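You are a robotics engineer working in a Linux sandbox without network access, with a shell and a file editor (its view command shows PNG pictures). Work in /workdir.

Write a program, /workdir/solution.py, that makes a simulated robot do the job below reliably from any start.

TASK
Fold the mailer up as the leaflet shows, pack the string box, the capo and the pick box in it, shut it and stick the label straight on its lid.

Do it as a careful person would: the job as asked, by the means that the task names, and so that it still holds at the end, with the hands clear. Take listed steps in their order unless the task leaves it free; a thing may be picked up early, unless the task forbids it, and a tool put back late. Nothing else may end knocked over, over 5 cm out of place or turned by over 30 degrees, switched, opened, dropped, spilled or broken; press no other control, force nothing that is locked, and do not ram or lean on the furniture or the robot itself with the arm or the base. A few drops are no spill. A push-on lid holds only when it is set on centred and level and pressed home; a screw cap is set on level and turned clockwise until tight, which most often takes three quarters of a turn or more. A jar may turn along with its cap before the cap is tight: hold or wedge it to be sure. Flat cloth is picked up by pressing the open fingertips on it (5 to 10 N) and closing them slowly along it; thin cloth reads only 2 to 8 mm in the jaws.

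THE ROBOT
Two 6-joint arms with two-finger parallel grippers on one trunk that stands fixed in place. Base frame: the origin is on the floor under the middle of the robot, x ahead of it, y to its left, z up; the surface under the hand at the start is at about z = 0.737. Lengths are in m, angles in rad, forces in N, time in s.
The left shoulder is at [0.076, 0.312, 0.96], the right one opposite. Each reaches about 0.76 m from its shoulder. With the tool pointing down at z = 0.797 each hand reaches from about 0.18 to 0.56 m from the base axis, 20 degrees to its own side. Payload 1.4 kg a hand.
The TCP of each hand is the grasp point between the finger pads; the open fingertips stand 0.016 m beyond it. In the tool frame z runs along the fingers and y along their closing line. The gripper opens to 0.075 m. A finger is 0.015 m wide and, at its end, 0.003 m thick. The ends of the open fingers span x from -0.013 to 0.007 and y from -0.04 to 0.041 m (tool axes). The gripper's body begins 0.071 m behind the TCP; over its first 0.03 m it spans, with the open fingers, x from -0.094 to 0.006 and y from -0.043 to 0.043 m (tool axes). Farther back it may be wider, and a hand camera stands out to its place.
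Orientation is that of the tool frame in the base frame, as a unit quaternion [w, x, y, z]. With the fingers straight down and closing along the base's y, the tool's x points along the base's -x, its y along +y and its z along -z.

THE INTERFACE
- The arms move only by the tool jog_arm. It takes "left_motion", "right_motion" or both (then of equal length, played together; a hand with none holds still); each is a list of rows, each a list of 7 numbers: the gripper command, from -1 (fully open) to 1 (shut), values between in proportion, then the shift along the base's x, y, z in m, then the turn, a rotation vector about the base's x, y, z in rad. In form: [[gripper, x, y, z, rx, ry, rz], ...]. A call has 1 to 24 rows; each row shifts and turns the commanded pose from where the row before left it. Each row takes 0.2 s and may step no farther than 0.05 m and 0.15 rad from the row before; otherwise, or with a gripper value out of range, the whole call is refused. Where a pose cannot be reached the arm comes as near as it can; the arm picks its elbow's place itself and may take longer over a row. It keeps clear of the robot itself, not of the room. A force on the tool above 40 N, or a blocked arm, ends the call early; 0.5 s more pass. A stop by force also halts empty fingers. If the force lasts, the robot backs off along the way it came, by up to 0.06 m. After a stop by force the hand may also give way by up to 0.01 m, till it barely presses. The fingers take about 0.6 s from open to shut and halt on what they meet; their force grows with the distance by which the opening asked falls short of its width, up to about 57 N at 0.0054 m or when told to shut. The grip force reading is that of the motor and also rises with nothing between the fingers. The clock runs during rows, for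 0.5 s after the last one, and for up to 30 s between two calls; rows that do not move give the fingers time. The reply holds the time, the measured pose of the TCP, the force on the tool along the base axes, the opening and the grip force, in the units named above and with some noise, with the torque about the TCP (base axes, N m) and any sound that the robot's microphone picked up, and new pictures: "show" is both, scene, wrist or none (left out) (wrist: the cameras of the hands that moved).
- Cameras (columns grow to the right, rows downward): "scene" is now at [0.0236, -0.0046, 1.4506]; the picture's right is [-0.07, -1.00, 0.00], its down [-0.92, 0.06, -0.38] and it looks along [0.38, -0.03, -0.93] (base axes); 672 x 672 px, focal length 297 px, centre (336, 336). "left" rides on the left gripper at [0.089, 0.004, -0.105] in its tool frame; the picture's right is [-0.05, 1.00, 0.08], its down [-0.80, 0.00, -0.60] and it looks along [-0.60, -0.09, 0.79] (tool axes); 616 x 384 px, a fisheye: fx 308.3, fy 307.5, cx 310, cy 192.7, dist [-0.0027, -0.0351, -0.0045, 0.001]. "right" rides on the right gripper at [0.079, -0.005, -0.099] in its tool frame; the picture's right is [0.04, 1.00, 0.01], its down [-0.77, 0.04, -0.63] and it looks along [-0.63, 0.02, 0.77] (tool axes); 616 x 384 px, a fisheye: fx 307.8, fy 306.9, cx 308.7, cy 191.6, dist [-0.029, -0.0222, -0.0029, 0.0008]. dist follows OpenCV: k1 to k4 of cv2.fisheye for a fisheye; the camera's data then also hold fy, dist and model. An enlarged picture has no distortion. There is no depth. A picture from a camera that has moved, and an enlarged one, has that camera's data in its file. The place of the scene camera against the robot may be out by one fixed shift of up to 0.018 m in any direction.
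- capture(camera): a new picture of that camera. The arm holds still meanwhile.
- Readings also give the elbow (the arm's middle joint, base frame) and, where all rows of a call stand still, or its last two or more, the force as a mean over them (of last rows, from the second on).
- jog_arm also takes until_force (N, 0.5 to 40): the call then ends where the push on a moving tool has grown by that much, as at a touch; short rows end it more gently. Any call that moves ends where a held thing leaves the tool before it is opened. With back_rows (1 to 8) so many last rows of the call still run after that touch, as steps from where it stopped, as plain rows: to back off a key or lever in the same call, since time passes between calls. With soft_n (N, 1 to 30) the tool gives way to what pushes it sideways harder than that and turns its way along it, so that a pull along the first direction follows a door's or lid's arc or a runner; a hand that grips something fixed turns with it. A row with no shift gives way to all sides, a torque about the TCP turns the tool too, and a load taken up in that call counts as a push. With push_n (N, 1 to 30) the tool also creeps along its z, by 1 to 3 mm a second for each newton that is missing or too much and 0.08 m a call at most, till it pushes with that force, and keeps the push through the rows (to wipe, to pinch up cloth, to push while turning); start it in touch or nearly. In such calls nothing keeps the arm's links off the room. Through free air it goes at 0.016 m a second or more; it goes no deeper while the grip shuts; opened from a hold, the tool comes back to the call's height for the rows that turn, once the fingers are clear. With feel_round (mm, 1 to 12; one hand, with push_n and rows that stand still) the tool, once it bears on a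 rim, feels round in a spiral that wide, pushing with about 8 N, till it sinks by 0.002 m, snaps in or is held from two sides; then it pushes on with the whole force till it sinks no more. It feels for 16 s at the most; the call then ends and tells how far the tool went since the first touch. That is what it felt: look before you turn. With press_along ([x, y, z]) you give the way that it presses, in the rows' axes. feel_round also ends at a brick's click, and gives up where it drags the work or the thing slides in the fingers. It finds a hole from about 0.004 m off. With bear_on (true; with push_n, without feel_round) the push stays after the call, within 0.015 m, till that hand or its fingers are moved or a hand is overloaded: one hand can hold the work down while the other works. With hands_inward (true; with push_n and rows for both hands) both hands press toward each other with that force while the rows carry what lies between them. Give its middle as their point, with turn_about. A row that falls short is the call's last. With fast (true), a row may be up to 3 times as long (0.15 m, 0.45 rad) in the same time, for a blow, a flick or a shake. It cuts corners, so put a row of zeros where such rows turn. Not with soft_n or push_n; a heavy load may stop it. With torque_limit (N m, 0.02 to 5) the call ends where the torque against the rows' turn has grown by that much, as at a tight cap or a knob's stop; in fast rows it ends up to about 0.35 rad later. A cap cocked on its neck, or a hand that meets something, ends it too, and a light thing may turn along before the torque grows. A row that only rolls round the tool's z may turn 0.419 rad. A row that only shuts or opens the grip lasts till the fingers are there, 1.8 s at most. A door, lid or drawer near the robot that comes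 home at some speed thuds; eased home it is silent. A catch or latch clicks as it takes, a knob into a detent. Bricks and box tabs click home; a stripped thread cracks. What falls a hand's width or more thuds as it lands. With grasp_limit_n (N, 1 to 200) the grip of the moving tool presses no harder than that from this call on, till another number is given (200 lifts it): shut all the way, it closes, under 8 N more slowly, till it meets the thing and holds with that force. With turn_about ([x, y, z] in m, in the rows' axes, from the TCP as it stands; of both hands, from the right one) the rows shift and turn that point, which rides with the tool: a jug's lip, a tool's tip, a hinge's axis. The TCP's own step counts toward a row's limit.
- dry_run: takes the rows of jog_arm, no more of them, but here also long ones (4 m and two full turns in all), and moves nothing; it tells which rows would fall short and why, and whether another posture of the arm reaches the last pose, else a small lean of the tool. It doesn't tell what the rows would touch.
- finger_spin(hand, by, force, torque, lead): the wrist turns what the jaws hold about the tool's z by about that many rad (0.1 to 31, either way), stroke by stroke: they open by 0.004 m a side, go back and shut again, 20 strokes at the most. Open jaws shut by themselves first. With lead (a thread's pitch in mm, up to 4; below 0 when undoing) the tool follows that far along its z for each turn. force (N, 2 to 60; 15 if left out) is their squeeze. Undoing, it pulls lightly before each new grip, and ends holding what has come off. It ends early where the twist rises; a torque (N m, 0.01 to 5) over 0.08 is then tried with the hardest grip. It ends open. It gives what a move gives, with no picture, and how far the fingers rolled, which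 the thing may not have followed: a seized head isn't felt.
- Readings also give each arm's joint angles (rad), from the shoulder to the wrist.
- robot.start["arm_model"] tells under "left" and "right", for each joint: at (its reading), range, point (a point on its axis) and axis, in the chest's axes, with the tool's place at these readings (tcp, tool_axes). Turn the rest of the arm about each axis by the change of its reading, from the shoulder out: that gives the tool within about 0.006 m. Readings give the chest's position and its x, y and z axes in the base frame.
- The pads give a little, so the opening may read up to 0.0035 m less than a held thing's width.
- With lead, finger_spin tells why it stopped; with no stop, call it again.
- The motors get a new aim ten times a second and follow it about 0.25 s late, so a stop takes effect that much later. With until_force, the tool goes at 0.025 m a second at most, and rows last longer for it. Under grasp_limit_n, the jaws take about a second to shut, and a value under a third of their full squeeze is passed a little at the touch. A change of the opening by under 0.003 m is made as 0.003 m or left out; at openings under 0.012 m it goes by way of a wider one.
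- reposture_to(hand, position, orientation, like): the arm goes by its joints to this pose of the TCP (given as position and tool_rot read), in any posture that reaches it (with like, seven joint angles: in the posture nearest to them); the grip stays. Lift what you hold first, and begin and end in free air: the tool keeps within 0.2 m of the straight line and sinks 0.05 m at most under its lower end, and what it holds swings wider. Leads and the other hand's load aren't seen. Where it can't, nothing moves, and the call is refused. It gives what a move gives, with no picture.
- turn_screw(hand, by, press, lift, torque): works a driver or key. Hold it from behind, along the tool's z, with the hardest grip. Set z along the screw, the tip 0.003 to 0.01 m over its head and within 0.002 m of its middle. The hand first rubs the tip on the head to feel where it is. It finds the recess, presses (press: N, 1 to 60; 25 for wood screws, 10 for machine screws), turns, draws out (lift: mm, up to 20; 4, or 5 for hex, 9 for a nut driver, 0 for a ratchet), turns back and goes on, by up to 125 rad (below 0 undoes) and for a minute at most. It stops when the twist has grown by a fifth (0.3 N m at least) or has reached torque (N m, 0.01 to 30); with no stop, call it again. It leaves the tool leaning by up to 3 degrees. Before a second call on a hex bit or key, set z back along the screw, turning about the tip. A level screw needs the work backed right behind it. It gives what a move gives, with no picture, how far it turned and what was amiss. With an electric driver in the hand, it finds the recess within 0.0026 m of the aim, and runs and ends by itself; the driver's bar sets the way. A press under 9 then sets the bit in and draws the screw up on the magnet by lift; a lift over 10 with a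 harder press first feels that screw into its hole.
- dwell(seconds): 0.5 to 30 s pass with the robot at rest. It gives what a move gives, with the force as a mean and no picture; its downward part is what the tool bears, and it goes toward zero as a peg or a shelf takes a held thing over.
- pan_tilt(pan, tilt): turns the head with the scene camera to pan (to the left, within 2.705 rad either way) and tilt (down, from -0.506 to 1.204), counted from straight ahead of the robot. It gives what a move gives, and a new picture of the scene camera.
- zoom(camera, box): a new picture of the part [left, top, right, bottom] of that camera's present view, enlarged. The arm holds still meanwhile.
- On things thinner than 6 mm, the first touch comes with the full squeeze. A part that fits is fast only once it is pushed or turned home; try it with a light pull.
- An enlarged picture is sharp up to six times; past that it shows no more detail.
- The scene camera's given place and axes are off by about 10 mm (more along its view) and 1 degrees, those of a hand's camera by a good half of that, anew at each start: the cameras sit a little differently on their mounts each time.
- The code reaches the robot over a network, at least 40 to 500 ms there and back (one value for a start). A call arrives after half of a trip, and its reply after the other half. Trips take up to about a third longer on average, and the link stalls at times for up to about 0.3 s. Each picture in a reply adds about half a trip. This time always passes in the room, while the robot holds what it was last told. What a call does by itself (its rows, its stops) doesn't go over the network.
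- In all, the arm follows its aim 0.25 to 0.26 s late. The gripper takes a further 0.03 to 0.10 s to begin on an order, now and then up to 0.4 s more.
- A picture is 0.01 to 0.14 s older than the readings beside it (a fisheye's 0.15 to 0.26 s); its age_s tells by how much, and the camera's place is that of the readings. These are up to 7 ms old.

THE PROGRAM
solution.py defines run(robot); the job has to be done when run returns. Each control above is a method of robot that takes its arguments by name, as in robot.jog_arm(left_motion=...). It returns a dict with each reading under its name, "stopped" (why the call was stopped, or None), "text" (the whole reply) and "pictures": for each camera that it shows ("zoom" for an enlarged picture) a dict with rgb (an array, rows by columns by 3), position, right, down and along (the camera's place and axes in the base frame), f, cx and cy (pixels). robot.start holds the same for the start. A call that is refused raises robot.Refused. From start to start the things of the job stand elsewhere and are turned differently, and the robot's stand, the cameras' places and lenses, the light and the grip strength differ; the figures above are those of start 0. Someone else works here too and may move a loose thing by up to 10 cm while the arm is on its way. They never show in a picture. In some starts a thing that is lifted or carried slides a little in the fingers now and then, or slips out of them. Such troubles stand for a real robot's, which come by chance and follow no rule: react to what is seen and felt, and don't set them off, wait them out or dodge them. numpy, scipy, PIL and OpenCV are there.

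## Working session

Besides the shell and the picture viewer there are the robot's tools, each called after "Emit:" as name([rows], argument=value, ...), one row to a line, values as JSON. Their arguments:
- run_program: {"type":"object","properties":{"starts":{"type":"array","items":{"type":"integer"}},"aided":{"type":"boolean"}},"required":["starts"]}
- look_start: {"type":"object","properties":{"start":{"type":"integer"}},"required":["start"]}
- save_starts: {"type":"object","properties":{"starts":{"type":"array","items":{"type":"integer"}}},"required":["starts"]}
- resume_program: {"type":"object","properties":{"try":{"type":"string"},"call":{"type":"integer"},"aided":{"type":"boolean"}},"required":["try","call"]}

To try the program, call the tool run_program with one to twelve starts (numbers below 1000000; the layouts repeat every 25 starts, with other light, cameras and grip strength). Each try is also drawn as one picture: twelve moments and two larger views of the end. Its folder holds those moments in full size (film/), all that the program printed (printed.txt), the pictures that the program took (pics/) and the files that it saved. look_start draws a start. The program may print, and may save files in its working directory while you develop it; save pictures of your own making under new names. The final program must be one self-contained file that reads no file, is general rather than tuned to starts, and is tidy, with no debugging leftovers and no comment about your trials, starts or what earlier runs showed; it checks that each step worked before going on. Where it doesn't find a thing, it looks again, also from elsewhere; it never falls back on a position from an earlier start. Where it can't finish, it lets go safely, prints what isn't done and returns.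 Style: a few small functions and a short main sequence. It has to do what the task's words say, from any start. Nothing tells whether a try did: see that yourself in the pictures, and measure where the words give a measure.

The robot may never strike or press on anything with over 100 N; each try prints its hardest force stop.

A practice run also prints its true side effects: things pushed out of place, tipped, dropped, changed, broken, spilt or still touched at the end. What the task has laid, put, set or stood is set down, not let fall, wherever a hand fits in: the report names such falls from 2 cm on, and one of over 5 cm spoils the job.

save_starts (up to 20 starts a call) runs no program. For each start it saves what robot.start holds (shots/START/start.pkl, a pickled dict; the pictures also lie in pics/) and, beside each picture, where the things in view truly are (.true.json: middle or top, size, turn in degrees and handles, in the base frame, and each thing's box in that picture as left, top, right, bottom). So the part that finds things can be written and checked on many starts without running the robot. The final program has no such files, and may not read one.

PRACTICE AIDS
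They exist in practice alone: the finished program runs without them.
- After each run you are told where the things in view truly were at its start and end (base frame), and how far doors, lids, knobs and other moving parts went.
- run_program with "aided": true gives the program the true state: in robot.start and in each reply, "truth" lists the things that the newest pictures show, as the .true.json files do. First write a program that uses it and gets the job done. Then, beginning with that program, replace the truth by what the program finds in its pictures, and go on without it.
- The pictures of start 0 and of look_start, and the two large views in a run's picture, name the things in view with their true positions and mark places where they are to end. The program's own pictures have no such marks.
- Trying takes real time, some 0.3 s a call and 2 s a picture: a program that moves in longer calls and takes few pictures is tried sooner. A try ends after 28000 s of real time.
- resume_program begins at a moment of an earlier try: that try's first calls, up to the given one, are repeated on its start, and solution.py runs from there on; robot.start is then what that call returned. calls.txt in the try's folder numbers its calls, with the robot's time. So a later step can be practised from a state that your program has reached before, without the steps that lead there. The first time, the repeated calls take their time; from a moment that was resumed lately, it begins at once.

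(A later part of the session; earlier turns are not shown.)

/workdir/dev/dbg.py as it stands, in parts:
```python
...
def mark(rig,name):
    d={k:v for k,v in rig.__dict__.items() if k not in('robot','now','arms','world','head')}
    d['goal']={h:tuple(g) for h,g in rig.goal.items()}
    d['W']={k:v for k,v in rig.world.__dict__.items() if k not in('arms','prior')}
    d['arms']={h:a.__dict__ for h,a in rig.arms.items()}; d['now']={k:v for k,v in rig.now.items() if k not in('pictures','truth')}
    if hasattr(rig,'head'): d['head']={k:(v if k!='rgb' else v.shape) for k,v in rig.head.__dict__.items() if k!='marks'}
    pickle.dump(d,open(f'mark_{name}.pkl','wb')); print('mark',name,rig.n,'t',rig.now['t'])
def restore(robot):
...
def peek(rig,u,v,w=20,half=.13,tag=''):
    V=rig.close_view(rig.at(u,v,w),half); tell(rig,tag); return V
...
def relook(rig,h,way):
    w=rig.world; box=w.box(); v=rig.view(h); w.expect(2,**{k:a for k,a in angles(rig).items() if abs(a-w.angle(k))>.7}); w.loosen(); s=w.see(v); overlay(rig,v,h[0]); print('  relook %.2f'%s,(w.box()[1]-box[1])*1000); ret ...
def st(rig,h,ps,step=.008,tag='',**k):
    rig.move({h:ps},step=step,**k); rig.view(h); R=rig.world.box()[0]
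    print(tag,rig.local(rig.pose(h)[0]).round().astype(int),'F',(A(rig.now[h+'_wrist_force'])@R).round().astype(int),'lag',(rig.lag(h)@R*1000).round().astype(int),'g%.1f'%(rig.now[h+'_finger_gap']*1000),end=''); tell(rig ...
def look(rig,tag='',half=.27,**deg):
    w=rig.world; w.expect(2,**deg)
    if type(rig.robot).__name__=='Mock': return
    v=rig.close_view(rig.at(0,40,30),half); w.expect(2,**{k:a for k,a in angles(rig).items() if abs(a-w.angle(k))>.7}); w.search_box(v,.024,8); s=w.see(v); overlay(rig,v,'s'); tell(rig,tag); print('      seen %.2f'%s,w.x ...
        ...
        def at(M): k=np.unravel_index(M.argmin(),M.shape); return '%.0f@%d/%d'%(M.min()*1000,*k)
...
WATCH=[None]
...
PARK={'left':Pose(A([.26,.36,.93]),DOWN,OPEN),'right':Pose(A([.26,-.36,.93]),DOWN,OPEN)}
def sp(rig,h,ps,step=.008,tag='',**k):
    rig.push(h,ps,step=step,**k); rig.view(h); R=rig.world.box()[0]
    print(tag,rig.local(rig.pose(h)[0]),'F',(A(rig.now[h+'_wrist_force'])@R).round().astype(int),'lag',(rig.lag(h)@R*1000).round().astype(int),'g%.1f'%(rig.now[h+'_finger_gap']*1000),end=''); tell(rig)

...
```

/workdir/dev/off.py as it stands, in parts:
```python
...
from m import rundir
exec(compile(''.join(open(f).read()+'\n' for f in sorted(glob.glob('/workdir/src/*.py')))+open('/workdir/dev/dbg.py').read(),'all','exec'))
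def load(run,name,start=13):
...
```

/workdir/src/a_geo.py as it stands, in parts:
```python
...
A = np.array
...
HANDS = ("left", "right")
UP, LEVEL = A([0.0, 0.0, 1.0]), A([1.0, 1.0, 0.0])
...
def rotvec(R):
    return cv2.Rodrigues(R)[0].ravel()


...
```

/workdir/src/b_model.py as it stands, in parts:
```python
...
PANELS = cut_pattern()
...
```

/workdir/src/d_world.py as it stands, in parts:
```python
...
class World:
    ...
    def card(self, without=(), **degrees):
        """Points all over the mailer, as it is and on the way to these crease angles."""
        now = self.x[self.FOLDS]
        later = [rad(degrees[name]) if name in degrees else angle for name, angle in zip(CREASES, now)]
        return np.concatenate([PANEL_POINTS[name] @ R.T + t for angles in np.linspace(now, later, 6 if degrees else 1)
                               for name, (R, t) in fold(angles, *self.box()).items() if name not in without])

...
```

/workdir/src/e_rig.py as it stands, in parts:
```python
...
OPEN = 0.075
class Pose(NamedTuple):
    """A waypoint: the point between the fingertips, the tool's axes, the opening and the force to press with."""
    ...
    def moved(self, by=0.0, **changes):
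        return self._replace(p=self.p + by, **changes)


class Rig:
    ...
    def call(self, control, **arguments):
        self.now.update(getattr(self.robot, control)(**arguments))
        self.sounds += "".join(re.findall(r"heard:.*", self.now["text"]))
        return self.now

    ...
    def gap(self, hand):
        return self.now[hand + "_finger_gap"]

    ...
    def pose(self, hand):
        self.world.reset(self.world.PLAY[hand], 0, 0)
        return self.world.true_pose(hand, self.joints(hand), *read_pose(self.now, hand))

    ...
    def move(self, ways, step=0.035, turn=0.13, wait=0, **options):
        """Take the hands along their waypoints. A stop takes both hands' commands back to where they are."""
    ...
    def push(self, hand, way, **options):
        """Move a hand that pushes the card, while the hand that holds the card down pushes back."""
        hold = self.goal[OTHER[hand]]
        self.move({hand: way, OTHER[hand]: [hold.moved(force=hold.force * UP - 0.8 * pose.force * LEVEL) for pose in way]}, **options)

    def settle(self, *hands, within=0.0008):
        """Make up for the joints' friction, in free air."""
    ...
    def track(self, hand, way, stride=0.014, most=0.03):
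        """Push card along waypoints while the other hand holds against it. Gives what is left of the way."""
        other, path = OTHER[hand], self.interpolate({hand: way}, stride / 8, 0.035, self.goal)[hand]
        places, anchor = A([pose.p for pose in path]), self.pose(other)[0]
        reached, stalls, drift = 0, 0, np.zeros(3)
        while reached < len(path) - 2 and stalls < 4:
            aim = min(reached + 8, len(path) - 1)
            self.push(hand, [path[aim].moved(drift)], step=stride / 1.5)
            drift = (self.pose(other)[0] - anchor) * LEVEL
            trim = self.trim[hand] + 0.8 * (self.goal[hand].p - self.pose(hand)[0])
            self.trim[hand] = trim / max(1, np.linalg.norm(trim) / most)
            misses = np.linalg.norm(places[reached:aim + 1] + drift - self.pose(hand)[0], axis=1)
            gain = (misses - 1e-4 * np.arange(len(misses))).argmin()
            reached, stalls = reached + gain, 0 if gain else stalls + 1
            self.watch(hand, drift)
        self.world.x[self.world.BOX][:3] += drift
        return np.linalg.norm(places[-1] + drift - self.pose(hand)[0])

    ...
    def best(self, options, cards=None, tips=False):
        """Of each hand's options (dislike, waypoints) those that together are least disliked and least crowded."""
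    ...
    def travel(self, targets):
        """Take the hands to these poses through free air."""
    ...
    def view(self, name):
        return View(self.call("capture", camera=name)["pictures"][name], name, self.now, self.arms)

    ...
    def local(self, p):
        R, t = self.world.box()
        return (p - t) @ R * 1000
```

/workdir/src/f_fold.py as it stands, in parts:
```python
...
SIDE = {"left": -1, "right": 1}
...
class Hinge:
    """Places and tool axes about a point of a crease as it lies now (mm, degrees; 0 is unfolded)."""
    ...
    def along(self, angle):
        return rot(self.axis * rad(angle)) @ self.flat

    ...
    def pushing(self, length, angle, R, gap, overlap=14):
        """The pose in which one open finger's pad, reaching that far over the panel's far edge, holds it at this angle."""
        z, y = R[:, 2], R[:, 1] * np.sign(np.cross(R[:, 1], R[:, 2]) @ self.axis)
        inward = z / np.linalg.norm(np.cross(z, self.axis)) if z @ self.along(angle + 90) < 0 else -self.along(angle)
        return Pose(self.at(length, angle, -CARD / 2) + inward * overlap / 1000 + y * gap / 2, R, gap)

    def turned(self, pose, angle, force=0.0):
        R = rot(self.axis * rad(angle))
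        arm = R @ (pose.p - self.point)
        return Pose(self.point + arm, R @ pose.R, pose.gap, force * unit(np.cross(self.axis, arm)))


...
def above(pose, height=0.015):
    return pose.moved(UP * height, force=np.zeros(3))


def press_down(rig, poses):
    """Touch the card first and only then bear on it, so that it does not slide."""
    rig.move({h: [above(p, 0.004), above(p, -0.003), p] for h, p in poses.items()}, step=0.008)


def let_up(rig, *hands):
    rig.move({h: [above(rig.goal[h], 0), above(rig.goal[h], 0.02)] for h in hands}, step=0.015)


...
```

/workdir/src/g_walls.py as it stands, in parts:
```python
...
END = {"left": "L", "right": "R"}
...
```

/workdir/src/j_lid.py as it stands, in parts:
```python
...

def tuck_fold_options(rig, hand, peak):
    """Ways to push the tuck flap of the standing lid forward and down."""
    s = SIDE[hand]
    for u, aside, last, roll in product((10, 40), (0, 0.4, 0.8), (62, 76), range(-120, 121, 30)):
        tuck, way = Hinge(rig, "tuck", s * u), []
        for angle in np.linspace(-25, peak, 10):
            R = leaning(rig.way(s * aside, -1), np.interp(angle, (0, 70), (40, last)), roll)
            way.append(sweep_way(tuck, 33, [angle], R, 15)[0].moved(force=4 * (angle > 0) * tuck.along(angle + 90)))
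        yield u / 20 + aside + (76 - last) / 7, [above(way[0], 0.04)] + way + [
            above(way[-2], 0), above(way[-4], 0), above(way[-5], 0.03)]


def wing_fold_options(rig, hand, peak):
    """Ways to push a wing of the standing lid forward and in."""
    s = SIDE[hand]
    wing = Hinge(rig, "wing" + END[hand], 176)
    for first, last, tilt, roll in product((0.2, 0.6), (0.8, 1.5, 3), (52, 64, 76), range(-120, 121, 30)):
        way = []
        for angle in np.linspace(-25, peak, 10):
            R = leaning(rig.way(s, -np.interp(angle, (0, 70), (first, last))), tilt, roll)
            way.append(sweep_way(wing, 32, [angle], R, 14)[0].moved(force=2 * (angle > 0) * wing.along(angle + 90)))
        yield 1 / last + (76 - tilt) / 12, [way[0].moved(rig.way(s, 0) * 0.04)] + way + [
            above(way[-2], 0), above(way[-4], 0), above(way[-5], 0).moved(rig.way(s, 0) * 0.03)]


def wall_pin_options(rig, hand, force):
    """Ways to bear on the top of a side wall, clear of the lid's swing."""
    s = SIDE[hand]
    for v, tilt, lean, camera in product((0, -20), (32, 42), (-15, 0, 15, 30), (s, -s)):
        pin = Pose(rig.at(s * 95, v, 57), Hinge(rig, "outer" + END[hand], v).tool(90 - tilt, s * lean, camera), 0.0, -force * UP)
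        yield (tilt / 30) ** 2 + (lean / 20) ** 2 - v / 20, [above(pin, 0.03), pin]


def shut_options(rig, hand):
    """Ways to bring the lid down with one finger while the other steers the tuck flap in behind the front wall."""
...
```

View /tmp/a.png

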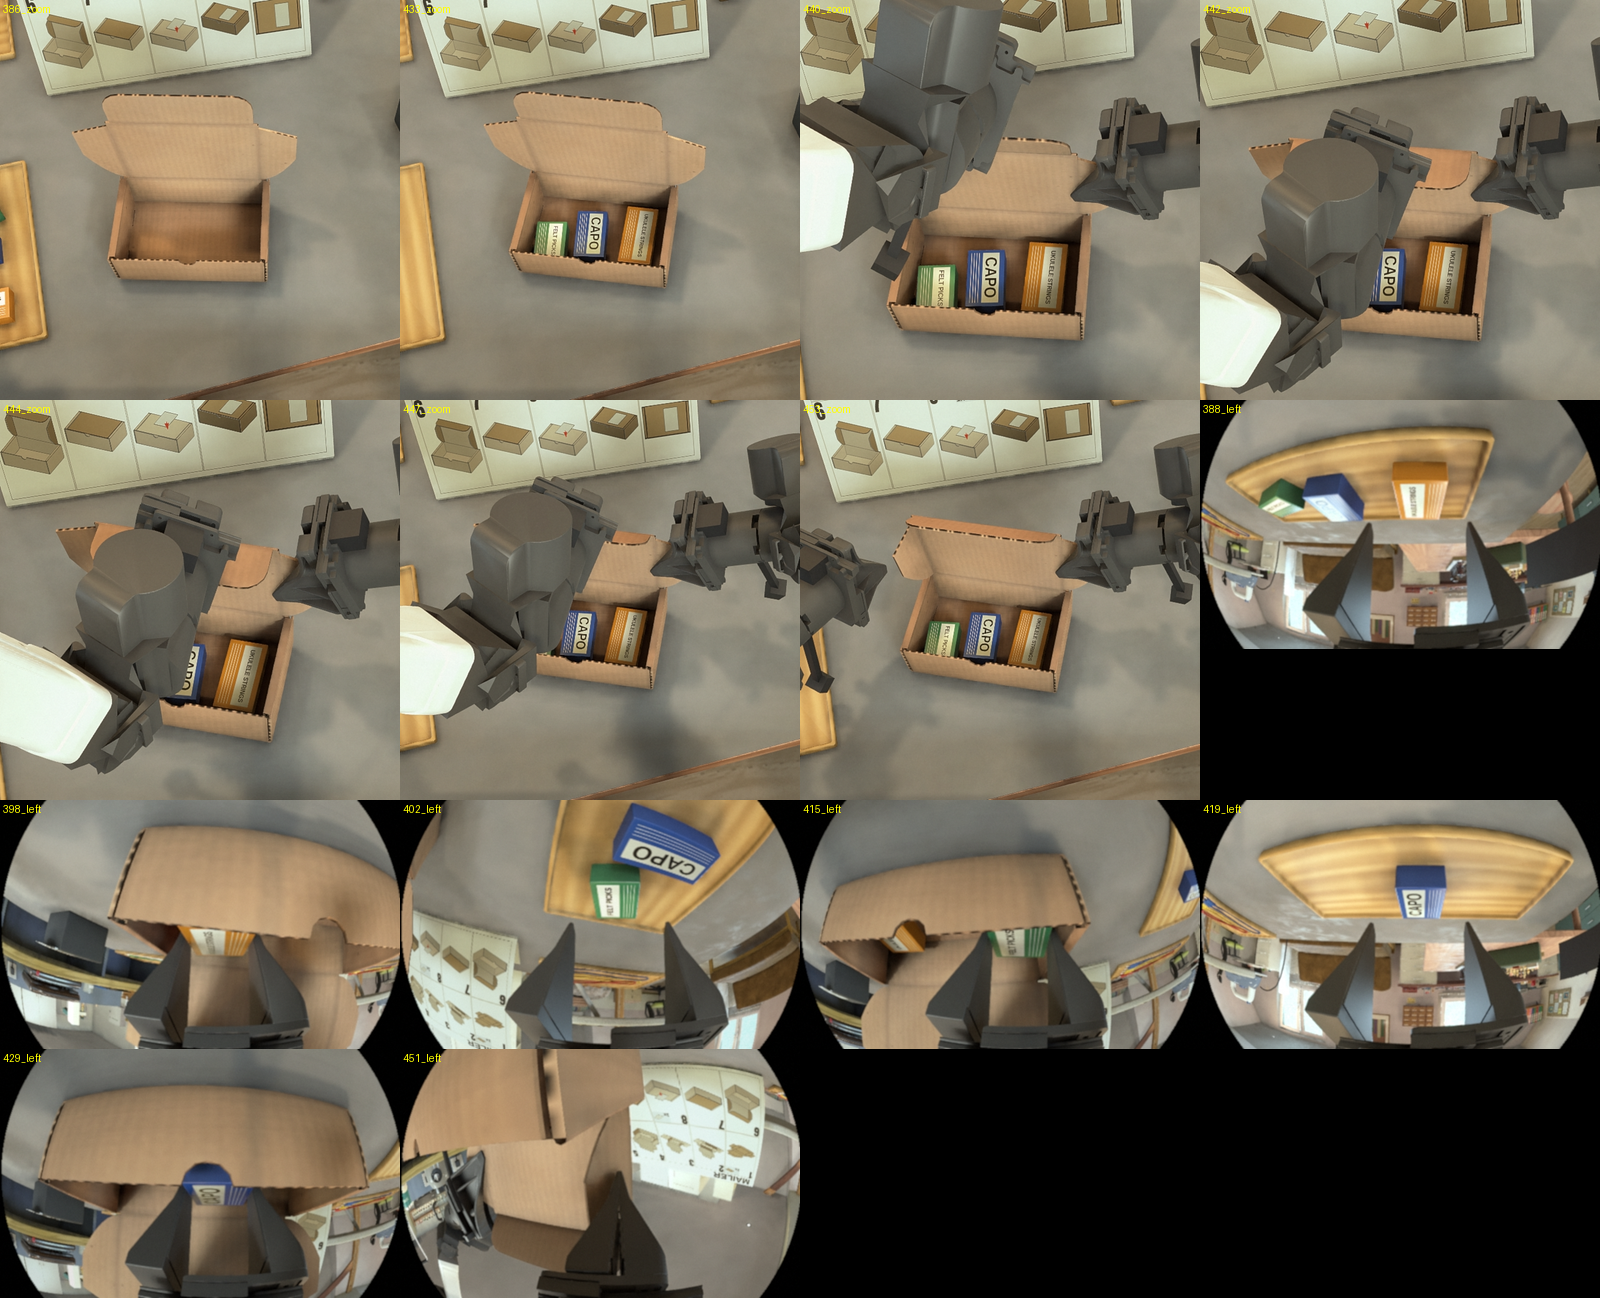

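```bash
cd /workdir && cat > dev/x24.py <<'E'
def run(robot):
    rig=restore(robot); w=rig.world; b,a=HANDS
    way=rig.best({b:list(tuck_fold_options(rig,b,170))},{b:w.card(['tuck','lid'])})[b]
    rig.move({b:way[:2]}); WATCH[0]='scene'
    print(rig.track(b,way[2:-3]))
    rig.call('dwell',seconds=3); rig.trim[b]*=0; rig.push(b,way[-3:],step=.015); look(rig,tuck=92); mark(rig,'tuck')
    way=rig.best({b:list(wing_fold_options(rig,b,160))},{b:w.card(['wing'+END[b],'lid'])})[b]
    rig.travel({b:way[0]}); rig.move({b:way[1:2]}); print(rig.track(b,way[2:-3])); rig.call('dwell',seconds=3); rig.trim[b]*=0; rig.push(b,way[-3:],step=.015); look(rig,**{'wing'+END[b]:88}); mark(rig,'wing1')
E
./mo x24 073 lidheld
```

```text
resume 073_start13 call 378
  plan cost 0.5 room 19 0.1s l d0.5 [-10 118 227] tilt 40@-90 cam@-117
  plan cost 0.4 room 19 0.1s l d0.3 [-141  105  119] tilt 76@-149 cam@-57
mock calls 61 t 34.19999999999998
```

Emit:
resume_program(try="073_start13", call=378, aided=true)

```text
start 13: the program ran to its end; ended at 679 s after 93 calls; force stops 0; side effects: pa mailer lid is still touched; pa mailer right dust is still touched; picture: runs/074_start13/film.png
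truly, at the start (base frame, m): mailer middle [0.399, 0.083, 0.751], turned -89.0 degrees; string box middle [0.335, 0.376, 0.764], turned -79.0 degrees; mailer inside top [0.403, 0.083, 0.753], turned -89.0 degrees; capo middle [0.419, 0.398, 0.765], turned -76.0 degrees; pick box middle [0.491, 0.401, 0.765], turned -145.0 degrees; label middle [0.572, -0.274, 0.825], turned -74.0 degrees; mailer right front ear middle [0.313, -0.04, 0.751], turned to -0.0 degrees (shut 90.0, open 0.0); mailer left inner wall middle [0.397, 0.27, 0.751], turned to 0.0 degrees (shut 90.0, open 0.0); mailer left wall top middle [0.398, 0.24, 0.751], turned to 0.0 degrees (shut 90.0, open 0.0); mailer front wall middle [0.31, 0.082, 0.751], turned to 0.0 degrees (shut 90.0, open 0.0); mailer left front ear middle [0.31, 0.204, 0.751], turned to -0.0 degrees (shut 90.0, open 0.0); mailer left outer wall middle [0.398, 0.209, 0.751], turned to 0.0 degrees (shut 90.0, open 0.0); spares tray middle [0.419, 0.398, 0.755], turned -76.0 degrees; mailer right outer wall middle [0.4, -0.043, 0.751], turned to 0.0 degrees (shut 90.0, open 0.0); mailer right wall top middle [0.401, -0.074, 0.751], turned to 0.0 degrees (shut 90.0, open 0.0); mailer right inner wall middle [0.401, -0.104, 0.751], turned to 0.0 degrees (shut 90.0, open 0.0)
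truly, at the end (base frame, m): mailer middle [0.453, 0.095, 0.751], turned -101.0 degrees; string box middle [0.446, 0.042, 0.762], turned 169.0 degrees; mailer inside top [0.457, 0.094, 0.753], turned -101.0 degrees; capo middle [0.45, 0.106, 0.764], turned 175.0 degrees; pick box middle [0.443, 0.159, 0.763], turned 176.0 degrees; label middle [0.572, -0.274, 0.825], turned -74.0 degrees; mailer right lid wing middle [0.488, -0.021, 0.867], turned to -1.4 degrees (shut 90.0, open 0.0); mailer left lid wing middle [0.504, 0.173, 0.865], turned to 91.6 degrees (shut 90.0, open 0.0); mailer right wall top middle [0.436, 0.001, 0.807], turned to 82.1 degrees (shut 90.0, open 0.0); mailer left wall top middle [0.471, 0.188, 0.806], turned to 89.8 degrees (shut 90.0, open 0.0); mailer right inner wall middle [0.436, 0.005, 0.78], turned to 97.1 degrees (shut 90.0, open 0.0); mailer right outer wall middle [0.435, -0.002, 0.779], turned to 89.5 degrees (shut 90.0, open 0.0); mailer left outer wall middle [0.472, 0.191, 0.779], turned to 89.5 degrees (shut 90.0, open 0.0); mailer lid middle [0.508, 0.084, 0.866], turned to 5.8 degrees (shut 90.0, open 0.0); mailer left inner wall middle [0.471, 0.185, 0.779], turned to 90.4 degrees (shut 90.0, open 0.0); mailer right front ear middle [0.402, 0.008, 0.778], turned to 89.5 degrees (shut 90.0, open 0.0)
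truly, parts that move: mailer right front ear turns from 90 (shut) to 0 (open) degrees: -0 at the start, -0 to 89.5 on the way, 89.5 at the end; mailer left inner wall turns from 90 (shut) to 0 (open) degrees: 0 at the start, 0 to 90.6 on the way, 90.4 at the end; mailer left wall top turns from 90 (shut) to 0 (open) degrees: 0 at the start, 0 to 89.8 on the way, 89.8 at the end; mailer front wall turns from 90 (shut) to 0 (open) degrees: 0 at the start, 0 to 89.4 on the way, 89.4 at the end; mailer left front ear turns from 90 (shut) to 0 (open) degrees: -0 at the start, -0 to 89.5 on the way, 89.5 at the end; mailer left outer wall turns from 90 (shut) to 0 (open) degrees: 0 at the start, 0 to 89.5 on the way, 89.5 at the end; mailer right outer wall turns from 90 (shut) to 0 (open) degrees: 0 at the start, 0 to 89.5 on the way, 89.5 at the end; mailer right wall top turns from 90 (shut) to 0 (open) degrees: 0 at the start, 0 to 82.1 on the way, 82.1 at the end
4 -12 -27] d [-1  4]  419   tuck=103
[ -9  30 157] e [-3  0  6] F [0 0 4] trim [ -6 -12 -22] d [-2  4]  421  box [ 456   96  751 -101    0] tuck=130 wingR=-2
[-13  27 130] e [ 2 10 24] F [ 0 -3  2] trim [-5 -4 -3] d [-2  4]  423   tuck=108
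[-17  39 138] e [5 5 9] F [-2 -2  1] trim [-1  0  4] d [-4 -3]  425  box [ 446   99  751 -100    0] lid=5 tuck=60
[-15  52 153] e [ 0 -5 -9] F [-1 -2  0] trim [-1 -4 -4] d [-4 -3]  427  box [ 448  100  751 -101    0] tuck=42
0.01035749305164398
  430  box [ 448   98  751 -100    0] tuck=36
      seen 0.93 [444.8  92.4 751.2] -101.4
mark tuck 430 t 640.6
  plan cost 0.4 room 19 0.1s l d0.3 [-133  119  121] tilt 76@-149 cam@-112
[-97 107 115] e [-4 -2  4] F [ 0  2 -1] trim [-3 -2  3] d [0 0]  434   tuck=54
[-105   97  118] e [-1 -1  1] F [ 0 -1  0] trim [-4 -2  5] d [0 0]  436   outerL=90
[-112   85  118] e [-1 -1  0] F [ 0  1 -1] trim [-5 -2  5] d [0 0]  438   
[-119   74  118] e [ 0  3 -1] F [0 1 0] trim [-5  0  4] d [1 2]  440   innerL=90
[-121   75  112] e [-3  5  5] F [-1  0  0] trim [-8  3  8] d [1 3]  442   
[-127   73  114] e [-1  2  3] F [-1  1  0] trim [-8  5 10] d [1 5]  444  box [450  96 752 -99   0] wingR=0
[-134   69  116] e [ 3 -2  0] F [-1  0  0] trim [-6  4 11] d [0 4]  446   lid=7 wingL=4
[-134   61  117] e [ 6 -3 -1] F [-3  2 -1] trim [-1  1 10] d [0 4]  448  box [447  94 751 -97   0] wingL=8 wingR=2
[-134   55  117] e [ 9 -3 -2] F [-3  1  0] trim [ 6 -2  8] d [0 3]  450   wingL=14
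[-128   45  116] e [ 6  0 -1] F [-5 -1  2] trim [11 -1  7] d [2 5]  452  box [447  90 751 -96   0] wingL=27 wingR=4
[-101   40  114] e [-11   0   0] F [-3  0 -1] trim [ 2 -1  7] d [5 8]  454  box [ 456   90  751 -100    0] fearL=90 wingL=75 wingR=0
[-90  35 114] e [-9  1  0] F [-1  1  0] trim [-5 -1  7] d [3 7]  456  box [ 455   92  751 -100    0] wingL=90
[-87  32 114] e [-2 -1 -1] F [-3 -2  0] trim [-7 -1  6] d [0 5]  458  box [453  94 751 -99   0] wingL=98
[-82  32 115] e [ 3 -1 -2] F [-2 -1  1] trim [-5 -2  4] d [0 3]  460   wingL=104
[-78  33 115] e [ 8  0 -2] F [-2 -1  0] trim [ 1 -2  3] d [0 3]  462  box [ 451   95  751 -100    0] wingL=113
[-70  37 116] e [ 3 -2 -2] F [-4 -2  1] trim [ 4 -4  1] d [1 3]  464   wingL=131
[-61  44 117] e [ 2  0 -3] F [-2 -1  1] trim [ 5 -4 -1] d [1 3]  466  box [ 453   95  751 -100    0] wingL=150
[-56  48 117] e [-1 -1 -2] F [-1 -3  1] trim [ 5 -5 -2] d [1 4]  468   wingL=158 wingR=-2
0.002261939056612638
  471   wingL=92
      seen 0.92 [450.6  89.4 751.2] -101.8
mark wing1 471 t 678.6
```

```bash
cd /workdir && python3 - <<'E'
s=open('src/j_lid.py').read()
old=s[s.index("def tuck_fold_options"):s.index("def wing_fold_options")]
new='''def tuck_fold_options(rig, hand):
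    """Ways to push the tuck flap of the standing lid over with one finger and squeeze it against the other."""
    s = SIDE[hand]
    for u, lean, camera, last in product((0, 30), (0, 15, 30), (1, -1), (0, 8)):
        tuck = Hinge(rig, "tuck", s * u)
        way = [tuck.pushing(48, angle, tuck.tool(tool, s * lean, camera), 0.052, overlap).moved(force=force * tuck.along(angle + 90))
               for angle, tool, overlap, force in ((-20, 45, -25, 0), (-15, 45, 16, 0), (10, 50, 16, 3), (35, 58, 16, 4), (60, 62, 15, 4.5),
                                                   (80, 55, 14, 5), (100, 35, 14, 5), (118, 12, 14, 5), (135, last, 12, 4))]
        squeeze = Pose(tuck.at(38, 180, -2), way[-1].R)
        yield u / 20 + (lean / 20) ** 2 + last / 4, way + [squeeze.moved(gap=0.052), squeeze] + [
            Pose(tuck.at(depth, 180, -24), squeeze.R, OPEN) for depth in (30, -25)]


'''
s=s.replace(old,new).replace("product((0.2, 0.6), (0.8, 1.5, 3), (52, 64, 76)","product((0.7, 1.3), (1.3, 3), (52, 64, 76)").replace("yield 1 / last + (76 - tilt) / 12","yield 2 / first + 1 / last + (76 - tilt) / 12")
open('src/j_lid.py','w').write(s)
s=open('dev/dbg.py').read()
s+='''
def tuck(rig,b):
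    w=rig.world; way=rig.best({b:list(tuck_fold_options(rig,b))},{b:w.card(['tuck','lid'])})[b]
    rig.travel({b:way[0]}); rig.move({b:way[1:2]}); print(rig.track(b,way[2:-4],.02)); peek(rig,0,30,100,.2)
    rig.trim[b]*=0; sp(rig,b,way[-4:-2],.012,'squeeze',wait=18); rig.push(b,way[-2:],step=.015); look(rig,tuck=100); mark(rig,'tuck')
def wing(rig,b):
    w=rig.world; way=rig.best({b:list(wing_fold_options(rig,b,157))},{b:w.card(['wing'+END[b],'lid'])})[b]
    rig.travel({b:way[0]}); sp(rig,b,way[1:7],.012,'wing'); print(rig.track(b,way[7:-3],.02)); rig.call('dwell',seconds=3); rig.trim[b]*=0; rig.push(b,way[-3:],step=.015); look(rig,**{'wing'+END[b]:90}); mark(rig,'wing'+END[b])
'''
open('dev/dbg.py','w').write(s)
E
cat > dev/x24.py <<'E'
def run(robot):
    rig=restore(robot); w=rig.world; b,a=HANDS
    tuck(rig,b); wing(rig,b)
    g=rig.goal[a].moved(force=np.zeros(3)); rig.move({a:[g.moved(gap=.05),g.moved(-.09*g.R[:,2],gap=.05)]},step=.02); look(rig)
    ways=rig.best({b:list(wall_pin_options(rig,b,14)),a:list(shut_options(rig,a))},{b:w.card([n for n in PANELS if n[-1]==END[b] and 'wing' not in n],lid=90),a:w.card(['lid','tuck'])})
    rig.travel({b:ways[b][0]}); way=relook(rig,b,ways[b]); rig.move({b:[above(way[1],.008)]}); rig.settle(b); press_down(rig,{b:way[1]}); rig.view(b); look(rig); mark(rig,'pinned')
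    wing(rig,a)
    way=rig.best({a:list(shut_options(rig,a))},{a:w.card(['lid','tuck'])})[a]; rig.travel({a:way[0]})
    for k in range(1,len(way)): st(rig,a,way[k:k+1],.012,str(k))
    let_up(rig,b); rig.travel(PARK); look(rig,lid=90); mark(rig,'shut')
E
./mo x24 073 lidheld
```

```text
resume 073_start13 call 378
  plan cost 0.6 room 19 0.0s l d0.6 [ -7  35 218] tilt 50@-110 cam@-11
  plan cost 1.9 room 19 0.1s l d1.9 [-121  149  121] tilt 76@-128 cam@-41
  plan cost 3.4 room 19 0.0s l d1.1 [-95   0  87] tilt 32@180 cam@-90 | r d2.2 [  4  27 177] tilt 34@-72 cam@5
  plan cost 2.3 room 19 0.1s r d1.9 [121 149 121] tilt 76@-52 cam@-134
  plan cost 2.2 room 19 0.0s r d2.2 [  4  27 177] tilt 34@-72 cam@5
mock calls 63 t 78.60000000000001
```

```bash
cd /workdir && python3 - <<'E'
s=open('src/j_lid.py').read()
s=s.replace("tuck.tool(tool, s * lean, camera), 0.052, overlap).moved(force=","tuck.tool(tool, s * lean, camera), -0.056, overlap).moved(gap=0.052, force=")
s=s.replace("((-20, 45, -25, 0), (-15, 45, 16, 0), (10, 50, 16, 3), (35, 58, 16, 4), (60, 62, 15, 4.5),","((-35, 40, -20, 0), (-20, 40, 18, 0), (10, 45, 18, 3), (35, 52, 18, 4), (60, 56, 15, 4.5),")
open('src/j_lid.py','w').write(s)
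E
./mo x24 073 lidheld
```

```text
resume 073_start13 call 378
  plan cost 0.6 room 19 0.0s l d0.6 [ -5  89 250] tilt 46@-111 cam@-10
  plan cost 1.9 room 19 0.1s l d1.9 [-121  149  121] tilt 76@-128 cam@-41
  plan cost 3.4 room 19 0.0s l d1.1 [-95   0  87] tilt 32@180 cam@-90 | r d2.2 [  4  27 177] tilt 34@-72 cam@5
  plan cost 2.3 room 19 0.1s r d1.9 [121 149 121] tilt 76@-52 cam@-134
  plan cost 2.2 room 19 0.0s r d2.2 [  4  27 177] tilt 34@-72 cam@5
mock calls 63 t 77.80000000000001
```

Emit:
resume_program(try="073_start13", call=378, aided=true)

```text
start 13: the program ran to its end; ended at 720 s after 80 calls; force stops 0; side effects: none; picture: runs/075_start13/film.png
truly, at the start (base frame, m): mailer middle [0.399, 0.083, 0.751], turned -89.0 degrees; string box middle [0.335, 0.376, 0.764], turned -79.0 degrees; mailer inside top [0.403, 0.083, 0.753], turned -89.0 degrees; capo middle [0.419, 0.398, 0.765], turned -76.0 degrees; pick box middle [0.491, 0.401, 0.765], turned -145.0 degrees; label middle [0.572, -0.274, 0.825], turned -74.0 degrees; mailer right front ear middle [0.313, -0.04, 0.751], turned to -0.0 degrees (shut 90.0, open 0.0); mailer left inner wall middle [0.397, 0.27, 0.751], turned to 0.0 degrees (shut 90.0, open 0.0); mailer left wall top middle [0.398, 0.24, 0.751], turned to 0.0 degrees (shut 90.0, open 0.0); mailer front wall middle [0.31, 0.082, 0.751], turned to 0.0 degrees (shut 90.0, open 0.0); mailer left front ear middle [0.31, 0.204, 0.751], turned to -0.0 degrees (shut 90.0, open 0.0); mailer left outer wall middle [0.398, 0.209, 0.751], turned to 0.0 degrees (shut 90.0, open 0.0); spares tray middle [0.419, 0.398, 0.755], turned -76.0 degrees; mailer right outer wall middle [0.4, -0.043, 0.751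], turned to 0.0 degrees (shut 90.0, open 0.0); mailer right wall top middle [0.401, -0.074, 0.751], turned to 0.0 degrees (shut 90.0, open 0.0); mailer right inner wall middle [0.401, -0.104, 0.751], turned to 0.0 degrees (shut 90.0, open 0.0)
truly, at the end (base frame, m): mailer middle [0.346, 0.116, 0.751], turned -110.0 degrees; string box middle [0.333, 0.059, 0.762], turned 160.0 degrees; mailer inside top [0.35, 0.114, 0.753], turned -110.0 degrees; capo middle [0.345, 0.128, 0.764], turned 165.0 degrees; pick box middle [0.346, 0.185, 0.763], turned 166.0 degrees; label middle [0.572, -0.274, 0.825], turned -74.0 degrees; mailer left front ear middle [0.347, 0.217, 0.778], turned to 89.5 degrees (shut 90.0, open 0.0); mailer left lid wing middle [0.413, 0.197, 0.864], turned to 50.8 degrees (shut 90.0, open 0.0); mailer left wall top middle [0.379, 0.205, 0.806], turned to 89.8 degrees (shut 90.0, open 0.0); spares tray middle [0.419, 0.398, 0.755], turned -76.0 degrees; mailer left outer wall middle [0.38, 0.208, 0.779], turned to 89.5 degrees (shut 90.0, open 0.0); mailer left inner wall middle [0.378, 0.202, 0.779], turned to 89.7 degrees (shut 90.0, open 0.0); mailer tuck flap middle [0.363, 0.11, 0.915], turned to 101.0 degrees (shut 90.0, open 0.0); mailer front wall middle [0.288, 0.137, 0.778], turned to 89.5 degrees (shut 90.0, open 0.0); mailer lid middle [0.393, 0.098, 0.865], turned to 8.8 degrees (shut 90.0, open 0.0); empty can middle [0.287, -0.679, 0.967], turned -166.0 degrees
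truly, parts that move: mailer right front ear turns from 90 (shut) to 0 (open) degrees: -0 at the start, -0 to 89.5 on the way, 89.5 at the end; mailer left inner wall turns from 90 (shut) to 0 (open) degrees: 0 at the start, 0 to 90.5 on the way, 89.7 at the end; mailer left wall top turns from 90 (shut) to 0 (open) degrees: 0 at the start, 0 to 89.8 on the way, 89.8 at the end; mailer front wall turns from 90 (shut) to 0 (open) degrees: 0 at the start, 0 to 89.5 on the way, 89.5 at the end; mailer left front ear turns from 90 (shut) to 0 (open) degrees: -0 at the start, -0 to 89.5 on the way, 89.5 at the end; mailer left outer wall turns from 90 (shut) to 0 (open) degrees: 0 at the start, 0 to 90.4 on the way, 89.5 at the end; mailer right outer wall turns from 90 (shut) to 0 (open) degrees: 0 at the start, 0 to 89.5 on the way, 89.5 at the end; mailer right wall top turns from 90 (shut) to 0 (open) degrees: 0 at the start, 0 to 88 on the way, 88 at the end
5.6  55.1 131. ] F [ 1 -1  0] lag [-2  1  7] g8.3  394  box [451  94 751 -99   0] innerL=90 tuck=172 wingR=0
  396   front=89 tuck=101
      seen 0.92 [448.   88.3 751.2] -100.3
mark tuck 396 t 628.8
  plan cost 1.9 room 19 0.0s l d1.9 [-121  143  125] tilt 76@-128 cam@-41
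wing [-96.1  27.7 111.8] F [-2  1  0] lag [ 6 -7 -1] g0.0  399  box [435  93 751 -93   0] fearL=90 outerL=90 wingL=72 wingR=6
0.03423971638959713
  410  box [440  91 751 -97   0] wingL=51 wingR=2
      seen 0.92 [437.   85.7 751.2] -97.5
mark wingL 410 t 652.3
  412   
      seen 0.89 [437.   86.1 751.2] -97.6
  plan cost 16.4 room 19 0.0s l d2.0 [-95   0  87] tilt 42@-180 cam@-90 | r d2.2 [  4  22 175] tilt 36@-73 cam@6
  why l 0 cost 14.2 d2.0 slack 445@0/3 table 63@1/2 robot 19@0/28 card -4@0/7 | [-95   0  57] tilt 42@-180 cam@-90 > [-95   0  57] tilt 42@-180 cam@-90
  why r 0 cost 2.2 d2.2 slack 429@11/3 table 58@10/2 robot 19@0/28 card 17@7/2 | [  0 -33  85] tilt 30@-69 cam@5 > [  0 -59 106] tilt 13@-39 cam@1
  relook 0.71 [ 1.  -7.4  0.1]
  421  box [441  83 751 -98   0] 
      seen 0.88 [437.4  77.3 751.3] -99.4
mark pinned 421 t 665.8
  plan cost 2.5 room 19 0.0s r d2.3 [121 144 124] tilt 76@-52 cam@-134
wing [109.   22.1 105.1] F [3 0 1] lag [-16  -3  12] g0.0  424  box [ 433   82  753 -102    1] bearL=90 wingR=50
0.03073562835898783
  432  box [ 420   99  751 -112    0] wingR=36
      seen 0.56 [417.3  95.1 751.3] -112.6
mark wingR 432 t 687.2
  plan cost 2.8 room 19 0.0s r d2.8 [  9  23 186] tilt 28@-43 cam@7
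1 [ -1  34 139] F [ 0  0 -1] lag [-7  4  5] g74.9  435   back=91 lid=9
2 [ -3 -19 120] F [1 1 0] lag [-5  0  7] g74.9  437  box [ 396  108  751 -109    0] lid=14
3 [  6 -34  99] F [0 1 1] lag [-4  1  4] g74.9  439  box [ 369  113  751 -110    0] lid=16
4 [  6 -47  87] F [0 1 3] lag [-2 -2 -5] g74.9  441  box [ 358  118  751 -110    0] lid=19 wingR=34
5 [  6 -37  91] F [2 0 2] lag [-2  2 -6] g43.8  443   lid=22 tuck=103
6 [  6 -39  90] F [ 0 -1  6] lag [ -1  -2 -17] g43.8  445   
7 [  6 -38  89] F [-1 -2 10] lag [ -1  -6 -29] g43.8  447   lid=24
8 [  2 -46  94] F [4 1 7] lag [  4 -15 -27] g60.2  449   lid=11 wingR=33
9 [  2 -48  92] F [ 5  1 11] lag [  9 -25 -41] g60.2  451   lid=14
10 [  3 -50  85] F [ 3 -2 24] lag [ 43 -33 -93] g60.5  453   lid=17 tuck=112
11 [  7 -57 102] F [1 0 1] lag [-7 -2  4] g59.8  455  box [ 345  119  751 -110    0] lid=12 topR=88 tuck=101
  458  box [ 346  116  751 -110    0] lid=9
      seen 0.08 [409.3  83.1 751.3] -114.6
mark shut 458 t 719.3
```

```bash
cd /workdir && python3 m.py 075 400 4 440-520:zoom 440-520:left 440-520:right
```

```text
runs/075_start13 22 (1600, 1796)
```

View /tmp/a.png

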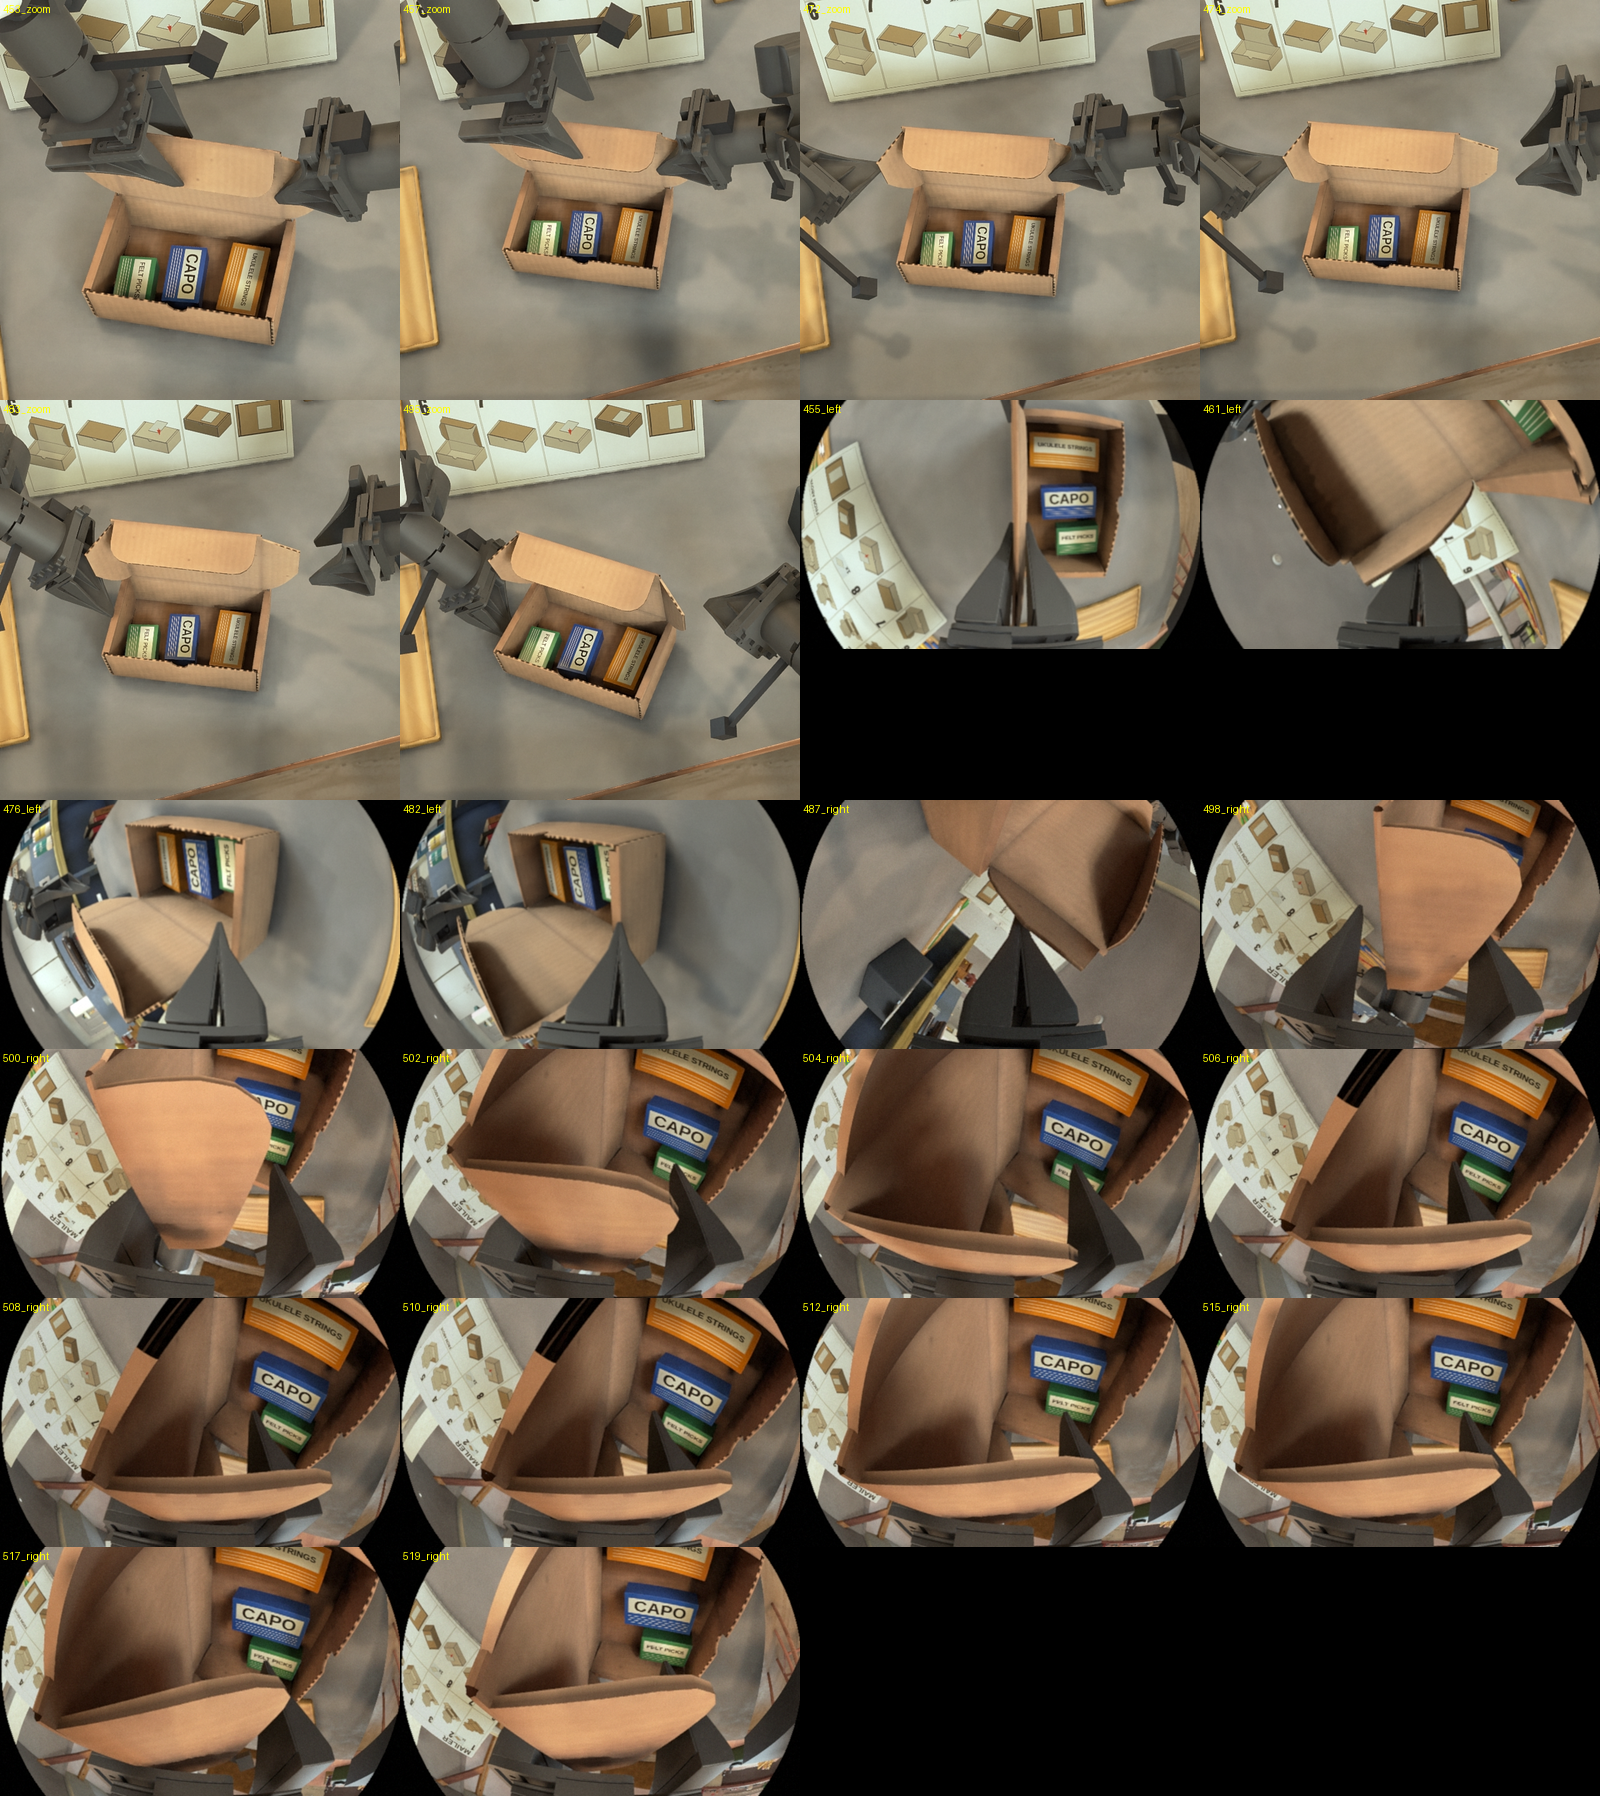

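```bash
cd /workdir && python3 - <<'E'
s=open('src/e_rig.py').read()
s=s.replace("places, anchor = A([pose.p for pose in path]), self.pose(other)[0]","places, (p0, R0) = A([pose.p for pose in path]), self.pose(other)")
s=s.replace('''            drift = (self.pose(other)[0] - anchor) * LEVEL
''','''            p1, R1 = self.pose(other)
            drift = (p1 - p0 + np.cross(rotvec(R1 @ R0.T) * UP, places[aim] - p0) * (self.gap(other) > 0.001)) * LEVEL
''').replace("self.world.x[self.world.BOX][:3] += drift","self.world.x[self.world.BOX][:3] += (self.pose(other)[0] - p0) * LEVEL")
open('src/e_rig.py','w').write(s)
s=open('src/j_lid.py').read()
s=s[:s.index("def tuck_fold_options")]+'''def flap_fold_options(rig, hand, name):
    """Ways to push a flap of the standing lid over with one finger and squeeze it toward the other."""
    s = SIDE[hand]
    length, places, leans, strength, shut = (48, (0, s * 20), (0, s * 15, s * 30), 1, 0.0) if name == "tuck" else (
        46, (178,), (-s * 18, -s * 28, -s * 38), 0.55, 0.027)
    for place, lean, camera, last in product(places, leans, (1, -1), (0, 8)):
        hinge = Hinge(rig, name, place)
        way = [hinge.pushing(length, angle, hinge.tool(tool, lean, camera), -0.06, overlap)
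               .moved(gap=0.056, force=strength * force * hinge.along(angle + 90))
               for angle, tool, overlap, force in ((-35, 40, -20, 0), (-20, 40, 17, 0), (10, 45, 17, 3), (35, 52, 16, 4), (60, 56, 14, 4.5),
                                                   (80, 55, 13, 5), (100, 35, 13, 5), (118, 12, 14, 5), (135, last, 12, 4))]
        squeeze = Pose(hinge.at(38 + 300 * shut, 180, -2 - 400 * shut), hinge.tool(last, lean, camera), shut)
        yield abs(place - places[0]) / 20 + (lean / 20) ** 2 + last / 4, way + [squeeze.moved(gap=0.056), squeeze] + [
            Pose(hinge.at(depth, 180, -24), squeeze.R, OPEN) for depth in (30, -30)]


def shut_way(rig, hand):
    """Swing the gripped lid down, then steer the tuck flap in behind the front wall with one finger and press with the other."""
    grip, start = rig.goal[hand], rig.world.angle("lid")
    lid = Hinge(rig, "lid", rig.local(grip.p)[0])
    lean, camera = np.degrees(np.arcsin(-grip.R[:, 2] @ lid.axis)), np.sign(grip.R[:, 0] @ lid.axis)

    def fork(angle, tool, gap, overlap, force=2.0):
        return lid.pushing(119.5, angle, lid.tool(tool, lean, camera), gap, overlap).moved(force=-force * UP)
    way = [lid.turned(grip, angle - start).moved(force=-3 * UP) for angle in (20, 40, 58)]
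    way += [fork(58, 58, 0.03, 36), fork(58, 40, 0.04, 34), fork(58, 28, 0.038, 33), fork(66, 28, 0.038, 33), fork(74, 28, 0.038, 33)]
    return way + [fork(74, 8, 0.06, 28), fork(82, 8, 0.06, 20, 3), fork(91, 8, 0.06, 16, 12), fork(91, 8, 0.06, 16, 0).moved(UP * 0.05)]
'''
open('src/j_lid.py','w').write(s)
s=open('dev/dbg.py').read()
s=s[:s.index("def tuck(rig,b)")]+'''def flap(rig,b,name):
    w=rig.world; way=rig.best({b:list(flap_fold_options(rig,b,name))},{b:w.card([name,'lid','tuck'])})[b]
    rig.travel({b:way[0]}); rig.move({b:way[1:2]}); print(rig.track(b,way[2:-4],.02))
    rig.trim[b]*=0; sp(rig,b,way[-4:-2],.012,'squeeze',wait=18 if name!='tuck' else 2)
    if name!='tuck': rig.push(b,way[-2:],step=.015)
    look(rig,**{name:85 if name!='tuck' else 172}); mark(rig,name)
'''
open('dev/dbg.py','w').write(s)
E
cat > dev/x24.py <<'E'
def run(robot):
    rig=restore(robot); w=rig.world; b,a=HANDS
    WATCH[0]='scene'; flap(rig,b,'wing'+END[b]); WATCH[0]=None; flap(rig,b,'tuck')
    g=rig.goal[a].moved(force=np.zeros(3)); rig.move({a:[g.moved(gap=.05),g.moved(-.09*g.R[:,2],gap=.05)]},step=.02); look(rig)
    flap(rig,a,'wing'+END[a]); rig.travel({a:PARK[a]}); look(rig); mark(rig,'ready')
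    way=rig.best({b:[(0,shut_way(rig,b))]},{b:w.card(['lid','tuck'])})[b]
    for k in range(len(way)): st(rig,b,way[k:k+1],.012,str(k))
    rig.travel(PARK); look(rig,lid=90); mark(rig,'shut')
E
./mo x24 073 lidheld
```

```text
resume 073_start13 call 378
  plan cost 3.7 room 19 0.0s l d3.6 [-158   97  136] tilt 54@-138 cam@-144
  plan cost 0.6 room 19 0.0s l d0.6 [ -5  90 251] tilt 46@-111 cam@-10
  plan cost 1.7 room 19 0.0s r d0.8 [158  97 127] tilt 74@-41 cam@-30
  plan cost 0.0 room 19 0.0s l d0.0 [  0  38 134] tilt 23@-132 cam@-5
mock calls 78 t 75.40000000000002
```

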